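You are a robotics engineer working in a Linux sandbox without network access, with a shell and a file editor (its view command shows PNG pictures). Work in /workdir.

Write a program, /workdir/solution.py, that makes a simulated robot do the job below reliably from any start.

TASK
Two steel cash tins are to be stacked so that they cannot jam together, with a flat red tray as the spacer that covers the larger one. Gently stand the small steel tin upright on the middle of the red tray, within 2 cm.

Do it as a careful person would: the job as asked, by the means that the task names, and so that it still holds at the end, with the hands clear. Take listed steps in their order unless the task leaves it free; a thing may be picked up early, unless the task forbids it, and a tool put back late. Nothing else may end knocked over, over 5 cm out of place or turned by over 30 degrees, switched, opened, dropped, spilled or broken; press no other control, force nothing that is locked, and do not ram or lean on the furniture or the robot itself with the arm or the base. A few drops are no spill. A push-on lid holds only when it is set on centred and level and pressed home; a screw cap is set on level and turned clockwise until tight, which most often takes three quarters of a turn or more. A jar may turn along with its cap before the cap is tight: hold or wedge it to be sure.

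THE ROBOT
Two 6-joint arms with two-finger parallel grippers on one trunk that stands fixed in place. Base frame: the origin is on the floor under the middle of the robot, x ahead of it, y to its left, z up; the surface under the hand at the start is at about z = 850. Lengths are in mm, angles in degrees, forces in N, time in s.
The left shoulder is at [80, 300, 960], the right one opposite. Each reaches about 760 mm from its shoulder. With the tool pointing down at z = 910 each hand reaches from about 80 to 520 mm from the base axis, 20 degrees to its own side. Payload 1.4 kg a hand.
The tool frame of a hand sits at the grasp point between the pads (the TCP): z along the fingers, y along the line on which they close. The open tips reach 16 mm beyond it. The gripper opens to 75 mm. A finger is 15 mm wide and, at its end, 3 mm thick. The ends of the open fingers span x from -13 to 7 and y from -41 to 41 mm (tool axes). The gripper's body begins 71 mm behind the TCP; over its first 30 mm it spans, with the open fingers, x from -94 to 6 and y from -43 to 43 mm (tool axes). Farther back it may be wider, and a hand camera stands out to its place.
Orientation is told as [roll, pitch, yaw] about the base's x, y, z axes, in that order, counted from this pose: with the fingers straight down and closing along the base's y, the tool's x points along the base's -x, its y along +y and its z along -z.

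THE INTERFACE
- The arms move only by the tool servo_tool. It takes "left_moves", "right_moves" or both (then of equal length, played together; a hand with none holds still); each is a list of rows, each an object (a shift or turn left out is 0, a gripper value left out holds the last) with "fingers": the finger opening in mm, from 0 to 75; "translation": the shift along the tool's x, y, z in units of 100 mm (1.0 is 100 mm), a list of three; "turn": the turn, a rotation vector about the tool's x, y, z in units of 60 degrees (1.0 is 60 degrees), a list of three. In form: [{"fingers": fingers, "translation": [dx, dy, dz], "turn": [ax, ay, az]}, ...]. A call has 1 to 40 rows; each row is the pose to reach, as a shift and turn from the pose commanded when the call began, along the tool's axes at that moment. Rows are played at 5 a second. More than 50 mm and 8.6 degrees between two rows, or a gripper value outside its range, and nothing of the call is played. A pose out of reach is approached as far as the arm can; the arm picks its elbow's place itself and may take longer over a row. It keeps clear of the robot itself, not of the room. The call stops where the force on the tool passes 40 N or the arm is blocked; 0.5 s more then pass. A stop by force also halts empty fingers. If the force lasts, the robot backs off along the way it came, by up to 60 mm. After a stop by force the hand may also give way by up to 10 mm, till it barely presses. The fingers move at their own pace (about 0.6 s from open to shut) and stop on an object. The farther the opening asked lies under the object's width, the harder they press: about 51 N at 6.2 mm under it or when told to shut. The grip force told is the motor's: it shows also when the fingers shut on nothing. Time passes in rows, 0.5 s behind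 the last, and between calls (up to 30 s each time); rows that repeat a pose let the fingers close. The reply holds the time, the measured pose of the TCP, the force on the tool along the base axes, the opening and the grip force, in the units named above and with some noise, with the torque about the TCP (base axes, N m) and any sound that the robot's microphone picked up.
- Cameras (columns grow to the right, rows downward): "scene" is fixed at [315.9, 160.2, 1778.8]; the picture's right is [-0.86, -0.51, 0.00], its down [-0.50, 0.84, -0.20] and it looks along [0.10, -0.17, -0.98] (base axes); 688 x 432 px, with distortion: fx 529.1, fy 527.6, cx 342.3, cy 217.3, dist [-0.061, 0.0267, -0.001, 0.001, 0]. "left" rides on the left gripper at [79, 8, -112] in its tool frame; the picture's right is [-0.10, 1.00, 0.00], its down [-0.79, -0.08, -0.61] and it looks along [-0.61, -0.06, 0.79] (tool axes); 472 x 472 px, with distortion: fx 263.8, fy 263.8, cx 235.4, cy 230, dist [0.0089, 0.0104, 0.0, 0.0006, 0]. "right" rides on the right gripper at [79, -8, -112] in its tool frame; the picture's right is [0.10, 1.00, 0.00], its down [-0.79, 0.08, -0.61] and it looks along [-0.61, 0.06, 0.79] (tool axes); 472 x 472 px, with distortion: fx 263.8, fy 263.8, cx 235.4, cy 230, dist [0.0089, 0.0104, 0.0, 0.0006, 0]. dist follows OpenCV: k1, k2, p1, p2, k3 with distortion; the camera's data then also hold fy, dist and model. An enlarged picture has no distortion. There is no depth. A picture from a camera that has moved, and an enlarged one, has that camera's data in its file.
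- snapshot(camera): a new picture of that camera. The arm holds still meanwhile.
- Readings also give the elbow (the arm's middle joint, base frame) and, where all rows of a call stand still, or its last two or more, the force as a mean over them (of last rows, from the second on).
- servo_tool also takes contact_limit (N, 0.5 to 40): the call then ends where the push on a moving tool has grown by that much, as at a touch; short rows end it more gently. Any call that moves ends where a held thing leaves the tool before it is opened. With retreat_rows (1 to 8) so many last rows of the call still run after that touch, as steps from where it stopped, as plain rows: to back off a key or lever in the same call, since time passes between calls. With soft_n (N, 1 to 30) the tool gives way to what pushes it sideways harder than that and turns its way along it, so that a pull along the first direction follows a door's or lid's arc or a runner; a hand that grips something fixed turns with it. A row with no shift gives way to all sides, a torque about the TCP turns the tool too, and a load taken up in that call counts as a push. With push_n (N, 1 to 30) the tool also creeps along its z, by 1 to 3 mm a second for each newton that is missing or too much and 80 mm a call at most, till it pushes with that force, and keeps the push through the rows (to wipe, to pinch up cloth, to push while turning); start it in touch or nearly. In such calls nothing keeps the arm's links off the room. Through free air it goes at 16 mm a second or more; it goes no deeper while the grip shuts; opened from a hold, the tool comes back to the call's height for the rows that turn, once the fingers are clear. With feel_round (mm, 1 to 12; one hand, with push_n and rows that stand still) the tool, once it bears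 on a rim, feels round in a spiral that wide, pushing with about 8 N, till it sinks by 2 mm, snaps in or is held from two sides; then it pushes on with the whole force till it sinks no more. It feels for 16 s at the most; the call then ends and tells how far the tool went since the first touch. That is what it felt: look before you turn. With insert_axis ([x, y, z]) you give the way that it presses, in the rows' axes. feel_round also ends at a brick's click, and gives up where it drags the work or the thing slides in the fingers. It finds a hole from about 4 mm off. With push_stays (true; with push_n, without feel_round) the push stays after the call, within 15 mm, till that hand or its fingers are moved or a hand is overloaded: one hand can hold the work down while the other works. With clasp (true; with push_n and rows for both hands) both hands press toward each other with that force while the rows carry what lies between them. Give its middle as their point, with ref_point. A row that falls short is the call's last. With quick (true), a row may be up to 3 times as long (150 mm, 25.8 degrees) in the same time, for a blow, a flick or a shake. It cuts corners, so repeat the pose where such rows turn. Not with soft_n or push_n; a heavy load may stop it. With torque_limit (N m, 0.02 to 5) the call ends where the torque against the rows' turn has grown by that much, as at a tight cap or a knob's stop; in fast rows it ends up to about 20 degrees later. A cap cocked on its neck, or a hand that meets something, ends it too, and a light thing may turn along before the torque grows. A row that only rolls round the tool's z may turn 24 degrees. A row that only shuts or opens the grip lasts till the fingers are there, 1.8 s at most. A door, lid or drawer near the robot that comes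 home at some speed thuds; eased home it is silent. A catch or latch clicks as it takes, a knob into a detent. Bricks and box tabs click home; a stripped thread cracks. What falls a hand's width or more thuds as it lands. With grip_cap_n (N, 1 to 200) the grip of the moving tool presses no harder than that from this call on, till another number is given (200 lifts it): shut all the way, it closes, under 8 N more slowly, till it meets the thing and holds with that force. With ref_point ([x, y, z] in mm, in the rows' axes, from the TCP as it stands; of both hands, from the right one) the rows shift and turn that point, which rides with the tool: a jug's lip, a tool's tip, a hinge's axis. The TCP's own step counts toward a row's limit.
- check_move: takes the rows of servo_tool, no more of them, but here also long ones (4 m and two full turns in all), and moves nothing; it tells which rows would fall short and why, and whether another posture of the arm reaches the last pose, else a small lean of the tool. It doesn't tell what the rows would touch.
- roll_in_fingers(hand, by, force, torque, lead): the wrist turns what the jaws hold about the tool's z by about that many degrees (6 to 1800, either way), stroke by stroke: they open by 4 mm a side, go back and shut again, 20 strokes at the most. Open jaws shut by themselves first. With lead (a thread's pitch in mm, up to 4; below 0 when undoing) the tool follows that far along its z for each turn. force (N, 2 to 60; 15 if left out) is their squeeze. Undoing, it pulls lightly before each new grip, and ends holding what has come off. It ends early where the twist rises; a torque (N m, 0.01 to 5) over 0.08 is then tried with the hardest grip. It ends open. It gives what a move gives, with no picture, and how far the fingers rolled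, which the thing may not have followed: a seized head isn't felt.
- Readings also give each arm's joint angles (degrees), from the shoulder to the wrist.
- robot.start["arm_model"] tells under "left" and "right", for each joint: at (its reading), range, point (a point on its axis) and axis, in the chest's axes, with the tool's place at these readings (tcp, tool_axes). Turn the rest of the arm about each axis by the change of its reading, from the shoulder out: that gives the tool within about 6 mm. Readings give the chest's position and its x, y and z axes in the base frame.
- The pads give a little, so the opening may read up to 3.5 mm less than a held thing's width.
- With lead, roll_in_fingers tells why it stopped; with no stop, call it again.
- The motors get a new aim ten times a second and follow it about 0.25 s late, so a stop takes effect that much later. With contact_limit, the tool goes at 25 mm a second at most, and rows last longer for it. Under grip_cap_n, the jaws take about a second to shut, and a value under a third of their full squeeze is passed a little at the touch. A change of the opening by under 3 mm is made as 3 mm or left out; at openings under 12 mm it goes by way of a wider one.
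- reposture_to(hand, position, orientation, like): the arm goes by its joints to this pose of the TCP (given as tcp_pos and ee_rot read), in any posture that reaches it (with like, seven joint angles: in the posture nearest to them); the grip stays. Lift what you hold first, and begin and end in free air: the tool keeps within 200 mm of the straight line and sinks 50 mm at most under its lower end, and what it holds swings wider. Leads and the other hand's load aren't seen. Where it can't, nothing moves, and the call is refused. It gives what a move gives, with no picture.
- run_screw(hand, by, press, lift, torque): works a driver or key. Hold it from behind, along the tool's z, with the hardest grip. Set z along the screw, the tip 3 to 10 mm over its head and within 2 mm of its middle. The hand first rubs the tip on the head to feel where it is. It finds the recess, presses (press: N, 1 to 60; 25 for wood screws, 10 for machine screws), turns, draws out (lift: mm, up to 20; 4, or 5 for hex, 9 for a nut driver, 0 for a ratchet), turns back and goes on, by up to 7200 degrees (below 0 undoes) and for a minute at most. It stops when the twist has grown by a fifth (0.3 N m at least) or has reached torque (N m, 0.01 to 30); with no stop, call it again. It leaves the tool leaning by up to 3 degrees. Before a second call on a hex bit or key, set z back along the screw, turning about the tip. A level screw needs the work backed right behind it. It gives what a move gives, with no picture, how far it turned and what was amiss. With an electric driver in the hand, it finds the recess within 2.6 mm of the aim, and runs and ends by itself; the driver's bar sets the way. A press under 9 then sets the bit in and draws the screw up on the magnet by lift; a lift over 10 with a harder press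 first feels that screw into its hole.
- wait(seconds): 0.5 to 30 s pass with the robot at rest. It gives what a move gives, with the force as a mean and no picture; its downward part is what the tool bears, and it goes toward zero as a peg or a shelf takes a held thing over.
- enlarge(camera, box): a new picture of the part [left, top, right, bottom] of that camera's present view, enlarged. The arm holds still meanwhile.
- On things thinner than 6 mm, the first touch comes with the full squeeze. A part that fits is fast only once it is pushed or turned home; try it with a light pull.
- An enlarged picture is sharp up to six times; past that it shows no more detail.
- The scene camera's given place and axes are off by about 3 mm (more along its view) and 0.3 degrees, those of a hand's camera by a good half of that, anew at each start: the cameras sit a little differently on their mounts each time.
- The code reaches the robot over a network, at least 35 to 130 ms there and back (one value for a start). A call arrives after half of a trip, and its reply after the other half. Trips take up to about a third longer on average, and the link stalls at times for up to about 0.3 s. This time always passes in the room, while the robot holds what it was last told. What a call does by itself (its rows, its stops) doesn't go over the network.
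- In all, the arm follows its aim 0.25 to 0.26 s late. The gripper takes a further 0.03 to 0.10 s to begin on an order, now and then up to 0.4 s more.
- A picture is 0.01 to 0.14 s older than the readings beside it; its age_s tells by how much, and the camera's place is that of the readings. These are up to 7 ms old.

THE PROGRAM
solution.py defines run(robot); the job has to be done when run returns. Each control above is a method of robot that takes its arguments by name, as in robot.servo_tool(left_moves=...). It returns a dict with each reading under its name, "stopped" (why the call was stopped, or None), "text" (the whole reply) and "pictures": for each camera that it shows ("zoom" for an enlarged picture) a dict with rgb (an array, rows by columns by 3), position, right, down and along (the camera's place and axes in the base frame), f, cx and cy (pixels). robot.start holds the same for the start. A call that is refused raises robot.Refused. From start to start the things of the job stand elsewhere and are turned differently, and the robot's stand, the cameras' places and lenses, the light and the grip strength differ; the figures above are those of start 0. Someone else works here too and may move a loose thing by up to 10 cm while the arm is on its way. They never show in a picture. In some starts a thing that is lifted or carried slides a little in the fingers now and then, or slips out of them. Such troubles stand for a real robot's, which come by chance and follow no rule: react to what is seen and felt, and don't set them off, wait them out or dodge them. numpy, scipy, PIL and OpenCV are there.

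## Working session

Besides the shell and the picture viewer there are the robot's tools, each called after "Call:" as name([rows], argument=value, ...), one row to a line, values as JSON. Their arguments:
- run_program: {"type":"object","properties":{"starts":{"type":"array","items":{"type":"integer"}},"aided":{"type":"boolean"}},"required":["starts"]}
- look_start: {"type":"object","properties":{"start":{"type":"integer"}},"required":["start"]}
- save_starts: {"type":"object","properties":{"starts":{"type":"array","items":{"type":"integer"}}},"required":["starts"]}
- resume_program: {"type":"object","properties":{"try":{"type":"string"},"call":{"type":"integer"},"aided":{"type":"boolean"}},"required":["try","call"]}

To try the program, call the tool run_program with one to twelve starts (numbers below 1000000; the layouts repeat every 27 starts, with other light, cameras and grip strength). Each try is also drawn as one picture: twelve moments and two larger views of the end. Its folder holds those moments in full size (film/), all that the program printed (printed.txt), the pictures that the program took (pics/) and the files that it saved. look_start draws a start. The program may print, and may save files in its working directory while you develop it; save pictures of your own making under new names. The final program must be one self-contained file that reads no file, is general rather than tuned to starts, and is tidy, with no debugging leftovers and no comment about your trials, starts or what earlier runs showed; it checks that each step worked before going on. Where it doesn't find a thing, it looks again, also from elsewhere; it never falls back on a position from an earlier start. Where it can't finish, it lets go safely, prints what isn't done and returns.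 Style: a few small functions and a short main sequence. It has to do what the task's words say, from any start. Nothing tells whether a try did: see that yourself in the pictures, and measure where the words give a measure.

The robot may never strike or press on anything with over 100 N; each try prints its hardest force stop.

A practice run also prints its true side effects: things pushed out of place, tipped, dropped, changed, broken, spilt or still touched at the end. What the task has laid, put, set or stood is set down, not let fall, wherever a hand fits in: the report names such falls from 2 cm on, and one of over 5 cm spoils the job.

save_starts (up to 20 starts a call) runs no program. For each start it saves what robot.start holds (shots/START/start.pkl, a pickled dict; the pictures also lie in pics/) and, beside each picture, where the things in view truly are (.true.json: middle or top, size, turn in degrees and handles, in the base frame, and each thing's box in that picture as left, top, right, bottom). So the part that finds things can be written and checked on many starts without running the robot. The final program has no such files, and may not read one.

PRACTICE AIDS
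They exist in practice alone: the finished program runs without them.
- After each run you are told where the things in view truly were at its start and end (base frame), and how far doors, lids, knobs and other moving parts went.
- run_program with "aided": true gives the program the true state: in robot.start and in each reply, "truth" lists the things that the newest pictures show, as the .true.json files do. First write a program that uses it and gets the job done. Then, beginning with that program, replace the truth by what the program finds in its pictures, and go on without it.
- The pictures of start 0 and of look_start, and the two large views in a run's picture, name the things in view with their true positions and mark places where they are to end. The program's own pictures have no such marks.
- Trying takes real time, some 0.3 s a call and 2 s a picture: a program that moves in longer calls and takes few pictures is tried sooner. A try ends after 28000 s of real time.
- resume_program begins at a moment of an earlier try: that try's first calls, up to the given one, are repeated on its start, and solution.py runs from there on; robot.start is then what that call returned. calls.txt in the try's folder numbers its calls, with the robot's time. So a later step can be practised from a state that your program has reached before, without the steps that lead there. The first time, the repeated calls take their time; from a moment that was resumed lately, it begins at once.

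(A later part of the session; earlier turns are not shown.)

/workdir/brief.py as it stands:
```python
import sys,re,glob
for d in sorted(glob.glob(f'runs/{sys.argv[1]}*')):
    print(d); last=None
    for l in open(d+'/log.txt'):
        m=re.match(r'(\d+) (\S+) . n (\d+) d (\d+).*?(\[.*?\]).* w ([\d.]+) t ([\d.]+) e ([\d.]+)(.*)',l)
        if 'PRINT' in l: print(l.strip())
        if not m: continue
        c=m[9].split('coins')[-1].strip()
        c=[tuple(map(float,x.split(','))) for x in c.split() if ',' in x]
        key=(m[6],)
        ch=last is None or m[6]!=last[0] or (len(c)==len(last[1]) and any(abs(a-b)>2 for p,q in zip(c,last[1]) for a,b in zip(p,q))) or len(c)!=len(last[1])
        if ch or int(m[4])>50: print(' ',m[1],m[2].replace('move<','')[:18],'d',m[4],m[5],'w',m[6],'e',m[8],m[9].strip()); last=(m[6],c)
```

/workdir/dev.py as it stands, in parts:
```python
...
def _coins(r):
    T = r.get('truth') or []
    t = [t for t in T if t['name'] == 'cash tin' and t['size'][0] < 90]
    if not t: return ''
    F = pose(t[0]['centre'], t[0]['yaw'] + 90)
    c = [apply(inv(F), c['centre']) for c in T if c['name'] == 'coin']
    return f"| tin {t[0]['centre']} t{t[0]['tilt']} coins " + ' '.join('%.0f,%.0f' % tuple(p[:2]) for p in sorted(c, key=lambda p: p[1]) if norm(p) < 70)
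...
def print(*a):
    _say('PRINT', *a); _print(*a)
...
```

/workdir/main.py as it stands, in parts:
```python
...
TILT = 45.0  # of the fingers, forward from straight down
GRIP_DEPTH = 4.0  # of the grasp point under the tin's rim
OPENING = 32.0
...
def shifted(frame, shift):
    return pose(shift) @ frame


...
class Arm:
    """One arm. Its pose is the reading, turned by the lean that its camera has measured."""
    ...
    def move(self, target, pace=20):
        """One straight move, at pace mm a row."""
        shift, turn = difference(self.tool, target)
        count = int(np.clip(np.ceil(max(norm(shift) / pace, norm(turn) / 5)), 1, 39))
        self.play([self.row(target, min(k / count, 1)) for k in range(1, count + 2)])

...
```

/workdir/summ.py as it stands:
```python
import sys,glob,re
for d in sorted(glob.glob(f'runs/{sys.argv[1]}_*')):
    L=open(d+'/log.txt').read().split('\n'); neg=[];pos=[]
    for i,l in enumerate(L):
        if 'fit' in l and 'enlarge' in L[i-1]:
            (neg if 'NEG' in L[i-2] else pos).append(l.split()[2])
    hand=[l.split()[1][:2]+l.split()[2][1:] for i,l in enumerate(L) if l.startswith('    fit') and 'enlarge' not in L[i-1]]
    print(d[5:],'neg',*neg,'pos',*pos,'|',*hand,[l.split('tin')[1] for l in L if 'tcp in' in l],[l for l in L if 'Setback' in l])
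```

```bash
cd /workdir; grep -E "^2[3-7] " runs/017_start2012/log.txt | cut -c1-260; cat > exp2.py <<'E'

def run(robot):
    out=open('log.txt','w')
    arm=Arm(robot,'left')
    robot.snapshot(camera='scene')
    def st(tag): print(tag,arm.reply['time'],arm.reply['left_tcp_pos'],arm.width,arm.reply['left_grasp_force'],_coins(arm.reply),arm.reply['stopped'],file=out)
    arm.reply=robot.servo_tool(left_moves=[{'fingers':0}],grip_cap_n=CAP); st('cap')
    arm.move(shifted(arm.tool,[-43,0,73]),14); st('rise')
    arm.move(shifted(arm.tool,[35,190,0]),16); st('carry')
    out.close()
E
sed -n '/^def _coins/,/^class _Spy/p' dev.py | head -n -1 > coins.py; (cat main.py coins.py exp2.py; echo "CAP=20") > solution.py
```

```text
23 fingers<pick_up<put_on_tray l n 5 d 0 r 0.0 [454.7, -5.6, 892.2] [-3.4, -45.5, 3.3] F [ 0 -2  0] w 2.1 t 29.3 e 95.3  | tin [461.0, -40.0, 868.0] t1 coins 16,-26 16,0 16,27
24 move<lift_off<put_on_tray l n 3 d 11 r 0.0 [452.3, -2.9, 894.8] [-2.3, -44.7, 2.6] F [ 0 -1 -3] w 2.1 t 30.5 e 94.7  | tin [458.0, -36.0, 869.0] t2 coins 16,-26 16,-1 16,26
25 move<lift_off<put_on_tray l n 3 d 9 r 1.1 [452.7, -4.1, 901.2] [-2.6, -44.9, 2.7] F [ 1 -1 -2] w 2.1 t 31.7 e 93.8  | tin [459.0, -37.0, 875.0] t2 coins 16,-26 16,-1 16,26
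26 move<go<rise_to<put_on_tray l n 8 d 86 r 0.0 [409.8, -3.2, 975.2] [-3.0, -44.9, 2.7] F [ 1  0 -2] w 2.1 t 33.9 e 90.6  | tin [418.0, -35.0, 948.0] t2 coins 16,-38 19,-25 15,10
27 move<go<line_up<line_up<put_on_tra l n 14 d 194 r 1.2 [446.2, 185.3, 980.6] [-4.0, -45.4, 5.2] F [ 3 -2  0] w 2.1 t 37.3 e 113.7  | tin [452.0, 147.0, 955.0] t1 coins 19,-38 19,-25 15,9
```

Call:
resume_program(try="017_start2012", call=25, aided=true)

```text
start 2012: the program crashed; ended at 35 s after 3 calls; force stops 0; side effects: dryer tin was dropped, not set down; cash tin was let fall 5 cm into its place; picture: runs/018_start2012/film.png
truly, at the start (base frame, mm): cash tin middle [460.0, -40.0, 867.0], turned -90.0 degrees; cash tray middle [500.0, 150.0, 890.0], turned 0.0 degrees; cash tin middle [500.0, 150.0, 867.0], turned -90.0 degrees; hand vacuum middle [570.0, -309.0, 926.0], turned -85.0 degrees; humidifier dial middle [615.0, 335.0, 900.0], turned to 0.0 degrees (shut 0.0, open 120.0); hand vacuum power button middle [577.0, -389.0, 1002.0], slid to -0.0 (shut 0.0, open 2.0); dusters drawer middle [480.0, 186.0, 695.0], slid to 0.0 (shut 0.0, open 336.0); coin middle [476.0, -66.0, 855.0], turned -118.0 degrees; coin middle [476.0, -40.0, 855.0], turned 8.0 degrees; coin middle [476.0, -14.0, 855.0], turned -136.0 degrees; humidifier middle [720.0, 370.0, 945.0], turned -90.0 degrees; filling jug middle [657.0, 542.0, 920.0], turned 110.0 degrees; humidifier lid middle [713.0, 370.0, 1048.0], turned to -0.0 degrees (shut 0.0, open 100.0); kitchen scale tare button middle [664.0, 45.0, 869.0], slid to -0.0 (shut 0.0, open 2.0); bin bags drawer middle [480.0, 186.0, 515.0], slid to 0.0 (shut 0.0, open 336.0); kitchen scale middle [750.0, 100.0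, 859.0], turned -90.0 degrees
truly, at the end (base frame, mm): cash tray middle [500.0, 150.0, 890.0], turned 0.0 degrees; hand vacuum middle [570.0, -309.0, 926.0], turned -85.0 degrees; cash tin middle [500.0, 150.0, 867.0], turned -90.0 degrees; hand vacuum power button middle [577.0, -389.0, 1002.0], slid to -0.0 (shut 0.0, open 2.0); kitchen scale tare button middle [664.0, 45.0, 869.0], slid to -0.0 (shut 0.0, open 2.0); dusters drawer middle [480.0, 186.0, 695.0], slid to 0.0 (shut 0.0, open 336.0); kitchen scale middle [750.0, 100.0, 859.0], turned -90.0 degrees; humidifier dial middle [615.0, 335.0, 900.0], turned to 0.0 degrees (shut 0.0, open 120.0); shampoo stock bottle middle [830.0, -130.0, 949.0], turned -90.0 degrees; cleaners cupboard door middle [356.0, -319.0, 448.0], turned to 0.0 degrees (shut 0.0, open 100.0); room shampoo bottle middle [830.0, -250.0, 924.0], turned -90.0 degrees
truly, parts that move: humidifier dial turns from 0 (shut) to 120 (open) degrees: 0 at the start, 0 to 0 on the way, 0 at the end; hand vacuum power button slides from 0 (shut) to 2 (open) mm: -0 at the start, -0 to -0 on the way, -0 at the end; dusters drawer slides from 0 (shut) to 336 (open) mm: 0 at the start, 0 to 0 on the way, 0 at the end; humidifier lid turns from 0 (shut) to 100 (open) degrees: -0 at the start, -0 to -0 on the way, -0 at the end; kitchen scale tare button slides from 0 (shut) to 2 (open) mm: -0 at the start, -0 to -0 on the way, -0 at the end; bin bags drawer slides from 0 (shut) to 336 (open) mm: 0 at the start, 0 to 0 on the way, 0 at the end; cleaners cupboard door turns from 0 (shut) to 100 (open) degrees: 0 at the start, 0 to 0 on the way, 0 at the end
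Traceback (most recent call last):
  File "solution.py", line 566, in run
    arm.move(shifted(arm.tool,[-43,0,73]),14); st('rise')
    ~~~~~~~~^^^^^^^^^^^^^^^^^^^^^^^^^^^^^^^^^
  File "solution.py", line 327, in move
    self.play([self.row(target, min(k / count, 1)) for k in range(1, count + 2)])
    ~~~~~~~~~^^^^^^^^^^^^^^^^^^^^^^^^^^^^^^^^^^^^^^^^^^^^^^^^^^^^^^^^^^^^^^^^^^^^
  File "solution.py", line 321, in play
    raise Setback(self.reply["stopped"])
<run_path>.Setback: stopped in row 8 (left hand): the held thing left the tool; the commanded pose is now the measured one
```

```bash
cd /workdir; cat runs/018_*/log.txt
```

```text
cap 32.8 [454.0, -4.5, 904.0] 2.3 14.1 | tin [460.0, -38.0, 867.0] t0 coins  None
```

```bash
cd /workdir; sed -i 's/^GRIP_DEPTH = 4.0/GRIP_DEPTH = 8.0/' main.py; cat main.py dev.py > solution.py
```

```text
(no output)
```

Call:
run_program(starts=[2012,404,3,2007], aided=true)

```text
start 2012: the program ran to its end; ended at 65 s after 50 calls; force stops 0; side effects: none; picture: runs/019_start2012/film.png
truly, at the start (base frame, mm): cash tin middle [460.0, -40.0, 867.0], turned -90.0 degrees; cash tray middle [500.0, 150.0, 890.0], turned 0.0 degrees; cash tin middle [500.0, 150.0, 867.0], turned -90.0 degrees; hand vacuum middle [570.0, -309.0, 926.0], turned -85.0 degrees; humidifier dial middle [615.0, 335.0, 900.0], turned to 0.0 degrees (shut 0.0, open 120.0); hand vacuum power button middle [577.0, -389.0, 1002.0], slid to -0.0 (shut 0.0, open 2.0); dusters drawer middle [480.0, 186.0, 695.0], slid to 0.0 (shut 0.0, open 336.0); coin middle [476.0, -66.0, 855.0], turned -118.0 degrees; coin middle [476.0, -40.0, 855.0], turned 8.0 degrees; coin middle [476.0, -14.0, 855.0], turned -136.0 degrees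; humidifier middle [720.0, 370.0, 945.0], turned -90.0 degrees; filling jug middle [657.0, 542.0, 920.0], turned 110.0 degrees; humidifier lid middle [713.0, 370.0, 1048.0], turned to -0.0 degrees (shut 0.0, open 100.0); kitchen scale tare button middle [664.0, 45.0, 869.0], slid to -0.0 (shut 0.0, open 2.0); bin bags drawer middle [480.0, 186.0, 515.0], slid to 0.0 (shut 0.0, open 336.0); kitchen scale middle [750.0, 100.0, 859.0], turned -90.0 degrees
truly, at the end (base frame, mm): cash tin middle [503.0, 150.0, 905.0], turned -91.0 degrees; cash tray middle [500.0, 150.0, 890.0], turned 0.0 degrees; hand vacuum middle [570.0, -309.0, 926.0], turned -85.0 degrees; hand vacuum power button middle [577.0, -389.0, 1002.0], slid to -0.0 (shut 0.0, open 2.0); coin middle [518.0, 174.0, 893.0], turned -138.0 degrees; coin middle [516.0, 126.0, 895.0], turned -116.0 degrees; coin middle [517.0, 123.0, 893.0], turned 7.0 degrees; humidifier dial middle [615.0, 335.0, 900.0], turned to 0.0 degrees (shut 0.0, open 120.0); dusters drawer middle [480.0, 186.0, 695.0], slid to 0.0 (shut 0.0, open 336.0); humidifier lid middle [713.0, 370.0, 1048.0], turned to -0.0 degrees (shut 0.0, open 100.0); filling jug middle [657.0, 542.0, 920.0], turned 110.0 degrees; humidifier middle [720.0, 370.0, 945.0], turned -90.0 degrees; cleaners cupboard door middle [356.0, -319.0, 448.0], turned to 0.0 degrees (shut 0.0, open 100.0); kitchen scale tare button middle [664.0, 45.0, 869.0], slid to -0.0 (shut 0.0, open 2.0); room shampoo bottle middle [830.0, -250.0, 924.0], turned -90.0 degrees
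truly, parts that move: humidifier dial turns from 0 (shut) to 120 (open) degrees: 0 at the start, 0 to 0 on the way, 0 at the end; hand vacuum power button slides from 0 (shut) to 2 (open) mm: -0 at the start, -0 to -0 on the way, -0 at the end; dusters drawer slides from 0 (shut) to 336 (open) mm: 0 at the start, 0 to 0 on the way, 0 at the end; humidifier lid turns from 0 (shut) to 100 (open) degrees: -0 at the start, -0 to -0 on the way, -0 at the end; kitchen scale tare button slides from 0 (shut) to 2 (open) mm: -0 at the start, -0 to -0 on the way, -0 at the end; bin bags drawer slides from 0 (shut) to 336 (open) mm: 0 at the start, 0 to 0 on the way, 0 at the end; cleaners cupboard door turns from 0 (shut) to 100 (open) degrees: 0 at the start, 0 to 0 on the way, 0 at the end
Done: the tin stands on the middle of the tray.

start 404: the program ran to its end; ended at 64 s after 49 calls; force stops 0; side effects: none; picture: runs/019_start404/film.png
truly, at the start (base frame, mm): cash tin middle [460.0, -140.0, 867.0], turned -90.0 degrees; cash tray middle [500.0, 50.0, 890.0], turned 0.0 degrees; coin middle [476.0, -166.0, 855.0], turned -118.0 degrees; coin middle [476.0, -140.0, 855.0], turned 8.0 degrees; coin middle [476.0, -114.0, 855.0], turned -136.0 degrees; hand vacuum middle [570.0, -409.0, 926.0], turned -85.0 degrees; humidifier dial middle [615.0, 235.0, 900.0], turned to 0.0 degrees (shut 0.0, open 120.0); cash tin middle [500.0, 50.0, 867.0], turned -90.0 degrees; hand vacuum power button middle [577.0, -489.0, 1002.0], slid to -0.0 (shut 0.0, open 2.0); filling jug middle [657.0, 442.0, 920.0], turned 110.0 degrees; humidifier middle [720.0, 270.0, 945.0], turned -90.0 degrees; humidifier lid middle [713.0, 270.0, 1048.0], turned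 to -0.0 degrees (shut 0.0, open 100.0); kitchen scale tare button middle [664.0, -55.0, 869.0], slid to -0.0 (shut 0.0, open 2.0); room shampoo bottle middle [830.0, -350.0, 924.0], turned -90.0 degrees; bin bags drawer middle [480.0, 86.0, 515.0], slid to 0.0 (shut 0.0, open 336.0); shampoo stock bottle middle [830.0, -230.0, 949.0], turned -90.0 degrees
truly, at the end (base frame, mm): cash tin middle [502.0, 48.0, 905.0], turned -90.0 degrees; cash tray middle [500.0, 50.0, 890.0], turned 0.0 degrees; humidifier dial middle [615.0, 235.0, 900.0], turned to 0.0 degrees (shut 0.0, open 120.0); coin middle [517.0, 74.0, 893.0], turned -136.0 degrees; cash tin middle [500.0, 50.0, 867.0], turned -90.0 degrees; coin middle [517.0, 48.0, 893.0], turned 8.0 degrees; filling jug middle [657.0, 442.0, 920.0], turned 110.0 degrees; hand vacuum middle [570.0, -409.0, 926.0], turned -85.0 degrees; coin middle [517.0, 21.0, 893.0], turned -119.0 degrees; hand vacuum power button middle [577.0, -489.0, 1002.0], slid to -0.0 (shut 0.0, open 2.0); humidifier middle [720.0, 270.0, 945.0], turned -90.0 degrees; humidifier lid middle [713.0, 270.0, 1048.0], turned to -0.0 degrees (shut 0.0, open 100.0); bin bags drawer middle [480.0, 86.0, 515.0], slid to 0.0 (shut 0.0, open 336.0); kitchen scale tare button middle [664.0, -55.0, 869.0], slid to -0.0 (shut 0.0, open 2.0)
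truly, parts that move: humidifier dial turns from 0 (shut) to 120 (open) degrees: 0 at the start, 0 to 0 on the way, 0 at the end; hand vacuum power button slides from 0 (shut) to 2 (open) mm: -0 at the start, -0 to -0 on the way, -0 at the end; humidifier lid turns from 0 (shut) to 100 (open) degrees: -0 at the start, -0 to -0 on the way, -0 at the end; kitchen scale tare button slides from 0 (shut) to 2 (open) mm: -0 at the start, -0 to -0 on the way, -0 at the end; bin bags drawer slides from 0 (shut) to 336 (open) mm: 0 at the start, 0 to 0 on the way, 0 at the end
Done: the tin stands on the middle of the tray.

start 3: the program ran to its end; ended at 65 s after 51 calls; force stops 0; side effects: none; picture: runs/019_start3/film.png
truly, at the start (base frame, mm): cash tin middle [510.0, -90.0, 867.0], turned -90.0 degrees; cash tray middle [550.0, 100.0, 890.0], turned 0.0 degrees; coin middle [526.0, -116.0, 855.0], turned -118.0 degrees; coin middle [526.0, -90.0, 855.0], turned 8.0 degrees; hand vacuum middle [620.0, -359.0, 926.0], turned -85.0 degrees; cash tin middle [550.0, 100.0, 867.0], turned -90.0 degrees; coin middle [526.0, -64.0, 855.0], turned -136.0 degrees; humidifier dial middle [665.0, 285.0, 900.0], turned to 0.0 degrees (shut 0.0, open 120.0); dusters drawer middle [530.0, 136.0, 695.0], slid to 0.0 (shut 0.0, open 336.0); filling jug middle [707.0, 492.0, 920.0], turned 110.0 degrees; humidifier middle [770.0, 320.0, 945.0], turned -90.0 degrees; humidifier lid middle [763.0, 320.0, 1048.0], turned to -0.0 degrees (shut 0.0, open 100.0); kitchen scale tare button middle [714.0, -5.0, 869.0], slid to -0.0 (shut 0.0, open 2.0); bin bags drawer middle [530.0, 136.0, 515.0], slid to 0.0 (shut 0.0, open 336.0); cleaners cupboard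 door middle [406.0, -369.0, 448.0], turned to 0.0 degrees (shut 0.0, open 100.0)
truly, at the end (base frame, mm): cash tin middle [552.0, 100.0, 905.0], turned -90.0 degrees; cash tray middle [550.0, 100.0, 890.0], turned 0.0 degrees; hand vacuum middle [620.0, -359.0, 926.0], turned -85.0 degrees; coin middle [567.0, 122.0, 893.0], turned -139.0 degrees; cash tin middle [550.0, 100.0, 867.0], turned -90.0 degrees; coin middle [558.0, 74.0, 895.0], turned -127.0 degrees; humidifier dial middle [665.0, 285.0, 900.0], turned to 0.0 degrees (shut 0.0, open 120.0); coin middle [562.0, 73.0, 893.0], turned -2.0 degrees; kitchen scale tare button middle [714.0, -5.0, 869.0], slid to -0.0 (shut 0.0, open 2.0); dusters drawer middle [530.0, 136.0, 695.0], slid to 0.0 (shut 0.0, open 336.0); cleaners cupboard door middle [406.0, -369.0, 448.0], turned to 0.0 degrees (shut 0.0, open 100.0); filling jug middle [707.0, 492.0, 920.0], turned 110.0 degrees
truly, parts that move: humidifier dial turns from 0 (shut) to 120 (open) degrees: 0 at the start, 0 to 0 on the way, 0 at the end; dusters drawer slides from 0 (shut) to 336 (open) mm: 0 at the start, 0 to 0 on the way, 0 at the end; humidifier lid turns from 0 (shut) to 100 (open) degrees: -0 at the start, -0 to -0 on the way, -0 at the end; kitchen scale tare button slides from 0 (shut) to 2 (open) mm: -0 at the start, -0 to -0 on the way, -0 at the end; bin bags drawer slides from 0 (shut) to 336 (open) mm: 0 at the start, 0 to 0 on the way, 0 at the end; cleaners cupboard door turns from 0 (shut) to 100 (open) degrees: 0 at the start, 0 to 0 on the way, 0 at the end
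Done: the tin stands on the middle of the tray.

start 2007: the program ran to its end; ended at 58 s after 42 calls; force stops 0; side effects: none; picture: runs/019_start2007/film.png
truly, at the start (base frame, mm): cash tin middle [510.0, -140.0, 867.0], turned -90.0 degrees; cash tray middle [550.0, 50.0, 890.0], turned 0.0 degrees; coin middle [526.0, -166.0, 855.0], turned -118.0 degrees; coin middle [526.0, -140.0, 855.0], turned 8.0 degrees; coin middle [526.0, -114.0, 855.0], turned -136.0 degrees; hand vacuum middle [620.0, -409.0, 926.0], turned -85.0 degrees; humidifier dial middle [665.0, 235.0, 900.0], turned to 0.0 degrees (shut 0.0, open 120.0); cash tin middle [550.0, 50.0, 867.0], turned -90.0 degrees; dusters drawer middle [530.0, 86.0, 695.0], slid to 0.0 (shut 0.0, open 336.0); hand vacuum power button middle [627.0, -489.0, 1002.0], slid to -0.0 (shut 0.0, open 2.0); filling jug middle [707.0, 442.0, 920.0], turned 110.0 degrees; humidifier middle [770.0, 270.0, 945.0], turned -90.0 degrees; kitchen scale tare button middle [714.0, -55.0, 869.0], slid to -0.0 (shut 0.0, open 2.0); humidifier lid middle [763.0, 270.0, 1048.0], turned to -0.0 degrees (shut 0.0, open 100.0)
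truly, at the end (base frame, mm): cash tin middle [554.0, 52.0, 905.0], turned -90.0 degrees; cash tray middle [550.0, 50.0, 890.0], turned 0.0 degrees; coin middle [567.0, 80.0, 894.0], turned -125.0 degrees; humidifier dial middle [665.0, 235.0, 900.0], turned to 0.0 degrees (shut 0.0, open 120.0); coin middle [569.0, 69.0, 893.0], turned 17.0 degrees; cash tin middle [550.0, 50.0, 867.0], turned -90.0 degrees; dusters drawer middle [530.0, 86.0, 695.0], slid to 0.0 (shut 0.0, open 336.0); coin middle [570.0, 28.0, 893.0], turned -121.0 degrees; filling jug middle [707.0, 442.0, 920.0], turned 110.0 degrees; hand vacuum middle [620.0, -409.0, 926.0], turned -85.0 degrees; hand vacuum power button middle [627.0, -489.0, 1002.0], slid to -0.0 (shut 0.0, open 2.0); humidifier middle [770.0, 270.0, 945.0], turned -90.0 degrees; humidifier lid middle [763.0, 270.0, 1048.0], turned to -0.0 degrees (shut 0.0, open 100.0)
truly, parts that move: humidifier dial turns from 0 (shut) to 120 (open) degrees: 0 at the start, 0 to 0 on the way, 0 at the end; dusters drawer slides from 0 (shut) to 336 (open) mm: 0 at the start, 0 to 0 on the way, 0 at the end; hand vacuum power button slides from 0 (shut) to 2 (open) mm: -0 at the start, -0 to -0 on the way, -0 at the end; kitchen scale tare button slides from 0 (shut) to 2 (open) mm: -0 at the start, -0 to -0 on the way, -0 at the end; humidifier lid turns from 0 (shut) to 100 (open) degrees: -0 at the start, -0 to -0 on the way, -0 at the end; bin bags drawer slides from 0 (shut) to 336 (open) mm: 0 at the start, 0 to 0 on the way, 0 at the end
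Done: the tin stands on the middle of the tray.
```

```bash
cd /workdir; sed -i 's/if ch or int(m\[4\])>50:/if ch and float(m[6])<15:/' brief.py; python brief.py 019; python summ.py 019
```

```text
runs/019_start2007
  17 fingers<pick_up<pu d 0 [509.9, -177.7, 882.6] w 2.2 e 114.2 | tin [511.0, -139.0, 868.0] t1 coins 17,-26 16,-0 16,26
  18 lift_off<put_on_tr d 11 [508.8, -177.5, 884.1] w 1.9 e 113.3 | tin [510.0, -139.0, 869.0] t2 coins 16,-27 16,-1 16,25
  21 go<rise_to<put_on_ d 86 [464.3, -179.3, 967.3] w 1.9 e 112.4 | tin [466.0, -143.0, 946.0] t3 coins 16,-24 15,17 13,27
  35 fingers<let_go<put d 0 [552.5, 13.7, 925.0] w 13.9 e 58.0 | tin [554.0, 52.0, 905.0] t0 coins 16,-24 15,17 13,28
PRINT Done: the tin stands on the middle of the tray.
runs/019_start2012
  24 fingers<pick_up<pu d 0 [458.2, -7.0, 888.5] w 2.2 e 95.5 | tin [460.0, -40.0, 867.0] t1 coins 16,-26 16,0 16,25
  25 lift_off<put_on_tr d 11 [456.1, -4.6, 891.9] w 2.1 e 94.7 | tin [458.0, -37.0, 870.0] t2 coins 16,-27 16,0 15,25
  27 go<rise_to<put_on_ d 82 [415.5, -5.3, 969.3] w 2.1 e 91.7 | tin [419.0, -37.0, 947.0] t2 coins 15,-27 13,-24 15,24
  42 fingers<let_go<put d 0 [503.8, 188.8, 926.2] w 14.0 e 112.6 | tin [503.0, 150.0, 905.0] t0 coins 14,-27 13,-24 15,24
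PRINT Done: the tin stands on the middle of the tray.
runs/019_start3
  22 fingers<pick_up<pu d 0 [513.4, -46.1, 878.7] w 2.2 e 58.7 | tin [510.0, -91.0, 867.0] t1 coins 16,-25 16,1 16,27
  23 lift_off<put_on_tr d 11 [511.3, -44.2, 882.8] w 2.0 e 57.3 | tin [508.0, -89.0, 870.0] t2 coins 16,-25 16,1 16,27
  25 go<rise_to<put_on_ d 85 [466.7, -44.4, 959.5] w 2.0 e 56.6 | tin [462.0, -92.0, 945.0] t2 coins 6,-26 10,-26 15,22
  26 go<line_up<line_up d 192 [503.2, 141.0, 966.4] w 2.0 e 93.6 | tin [502.0, 95.0, 960.0] t2 coins 11,-27 7,-26 15,21
  36 lower<lower<put_on d 4 [553.4, 144.3, 916.6] w 2.0 e 85.2 | tin [549.0, 101.0, 911.0] t1 coins 6,-27 11,-27 16,21
  38 lower<lower<put_on d 3 [553.0, 144.2, 910.4] w 2.0 e 87.0 | tin [550.0, 101.0, 905.0] t1 coins 10,-27 5,-26 15,21
  39 lower<lower<put_on d 3 [554.5, 144.2, 910.0] w 2.0 e 87.3 | tin [551.0, 101.0, 905.0] t0 coins 6,-27 10,-27 15,21
  40 lower<lower<put_on d 3 [555.2, 144.1, 910.0] w 2.0 e 87.5 | tin [552.0, 100.0, 905.0] t0 coins 10,-27 6,-26 15,22
  41 fingers<let_go<put d 0 [554.5, 144.3, 907.3] w 14.0 e 88.1 | tin [552.0, 100.0, 905.0] t0 coins 10,-27 6,-26 15,22
PRINT Done: the tin stands on the middle of the tray.
runs/019_start404
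  21 fingers<pick_up<pu d 0 [458.5, -172.3, 893.6] w 2.0 e 127.6 | tin [461.0, -140.0, 868.0] t1 coins 16,-27 17,1 16,27
  41 fingers<let_go<put d 0 [495.3, 20.8, 930.6] w 14.0 e 82.0 | tin [502.0, 48.0, 905.0] t0 coins 15,-27 15,0 15,26
PRINT Done: the tin stands on the middle of the tray.
019_start2007 neg pos 0.76 0.83 0.77 0.83 | ti.84 ti.82 ti.79 ti.77 ti.73 tr.85 ti.76 tr.84 ti.72 tr.84 [' [  3.3 -38.2  27.1]'] []
019_start2012 neg pos 0.80 0.83 0.82 0.84 | ti.70 ti.70 ti.71 ti.66 ti.62 ti.72 tr.88 ti.75 tr.90 ti.73 tr.90 [' [ 1.8 39.1 28.2]'] []
019_start3 neg pos 0.87 0.86 0.35 0.88 0.35 0.84 | ti.67 ti.72 ti.68 ti.70 ti.72 tr.88 ti.77 tr.89 ti.75 tr.88 [' [ 2.1 39.9 27.3]'] []
019_start404 neg pos 0.96 0.91 0.95 0.89 | ti.67 ti.70 ti.67 ti.71 ti.70 ti.67 tr.84 ti.68 tr.78 ti.70 tr.77 [' [  2.5 -40.5  27.2]'] []
```

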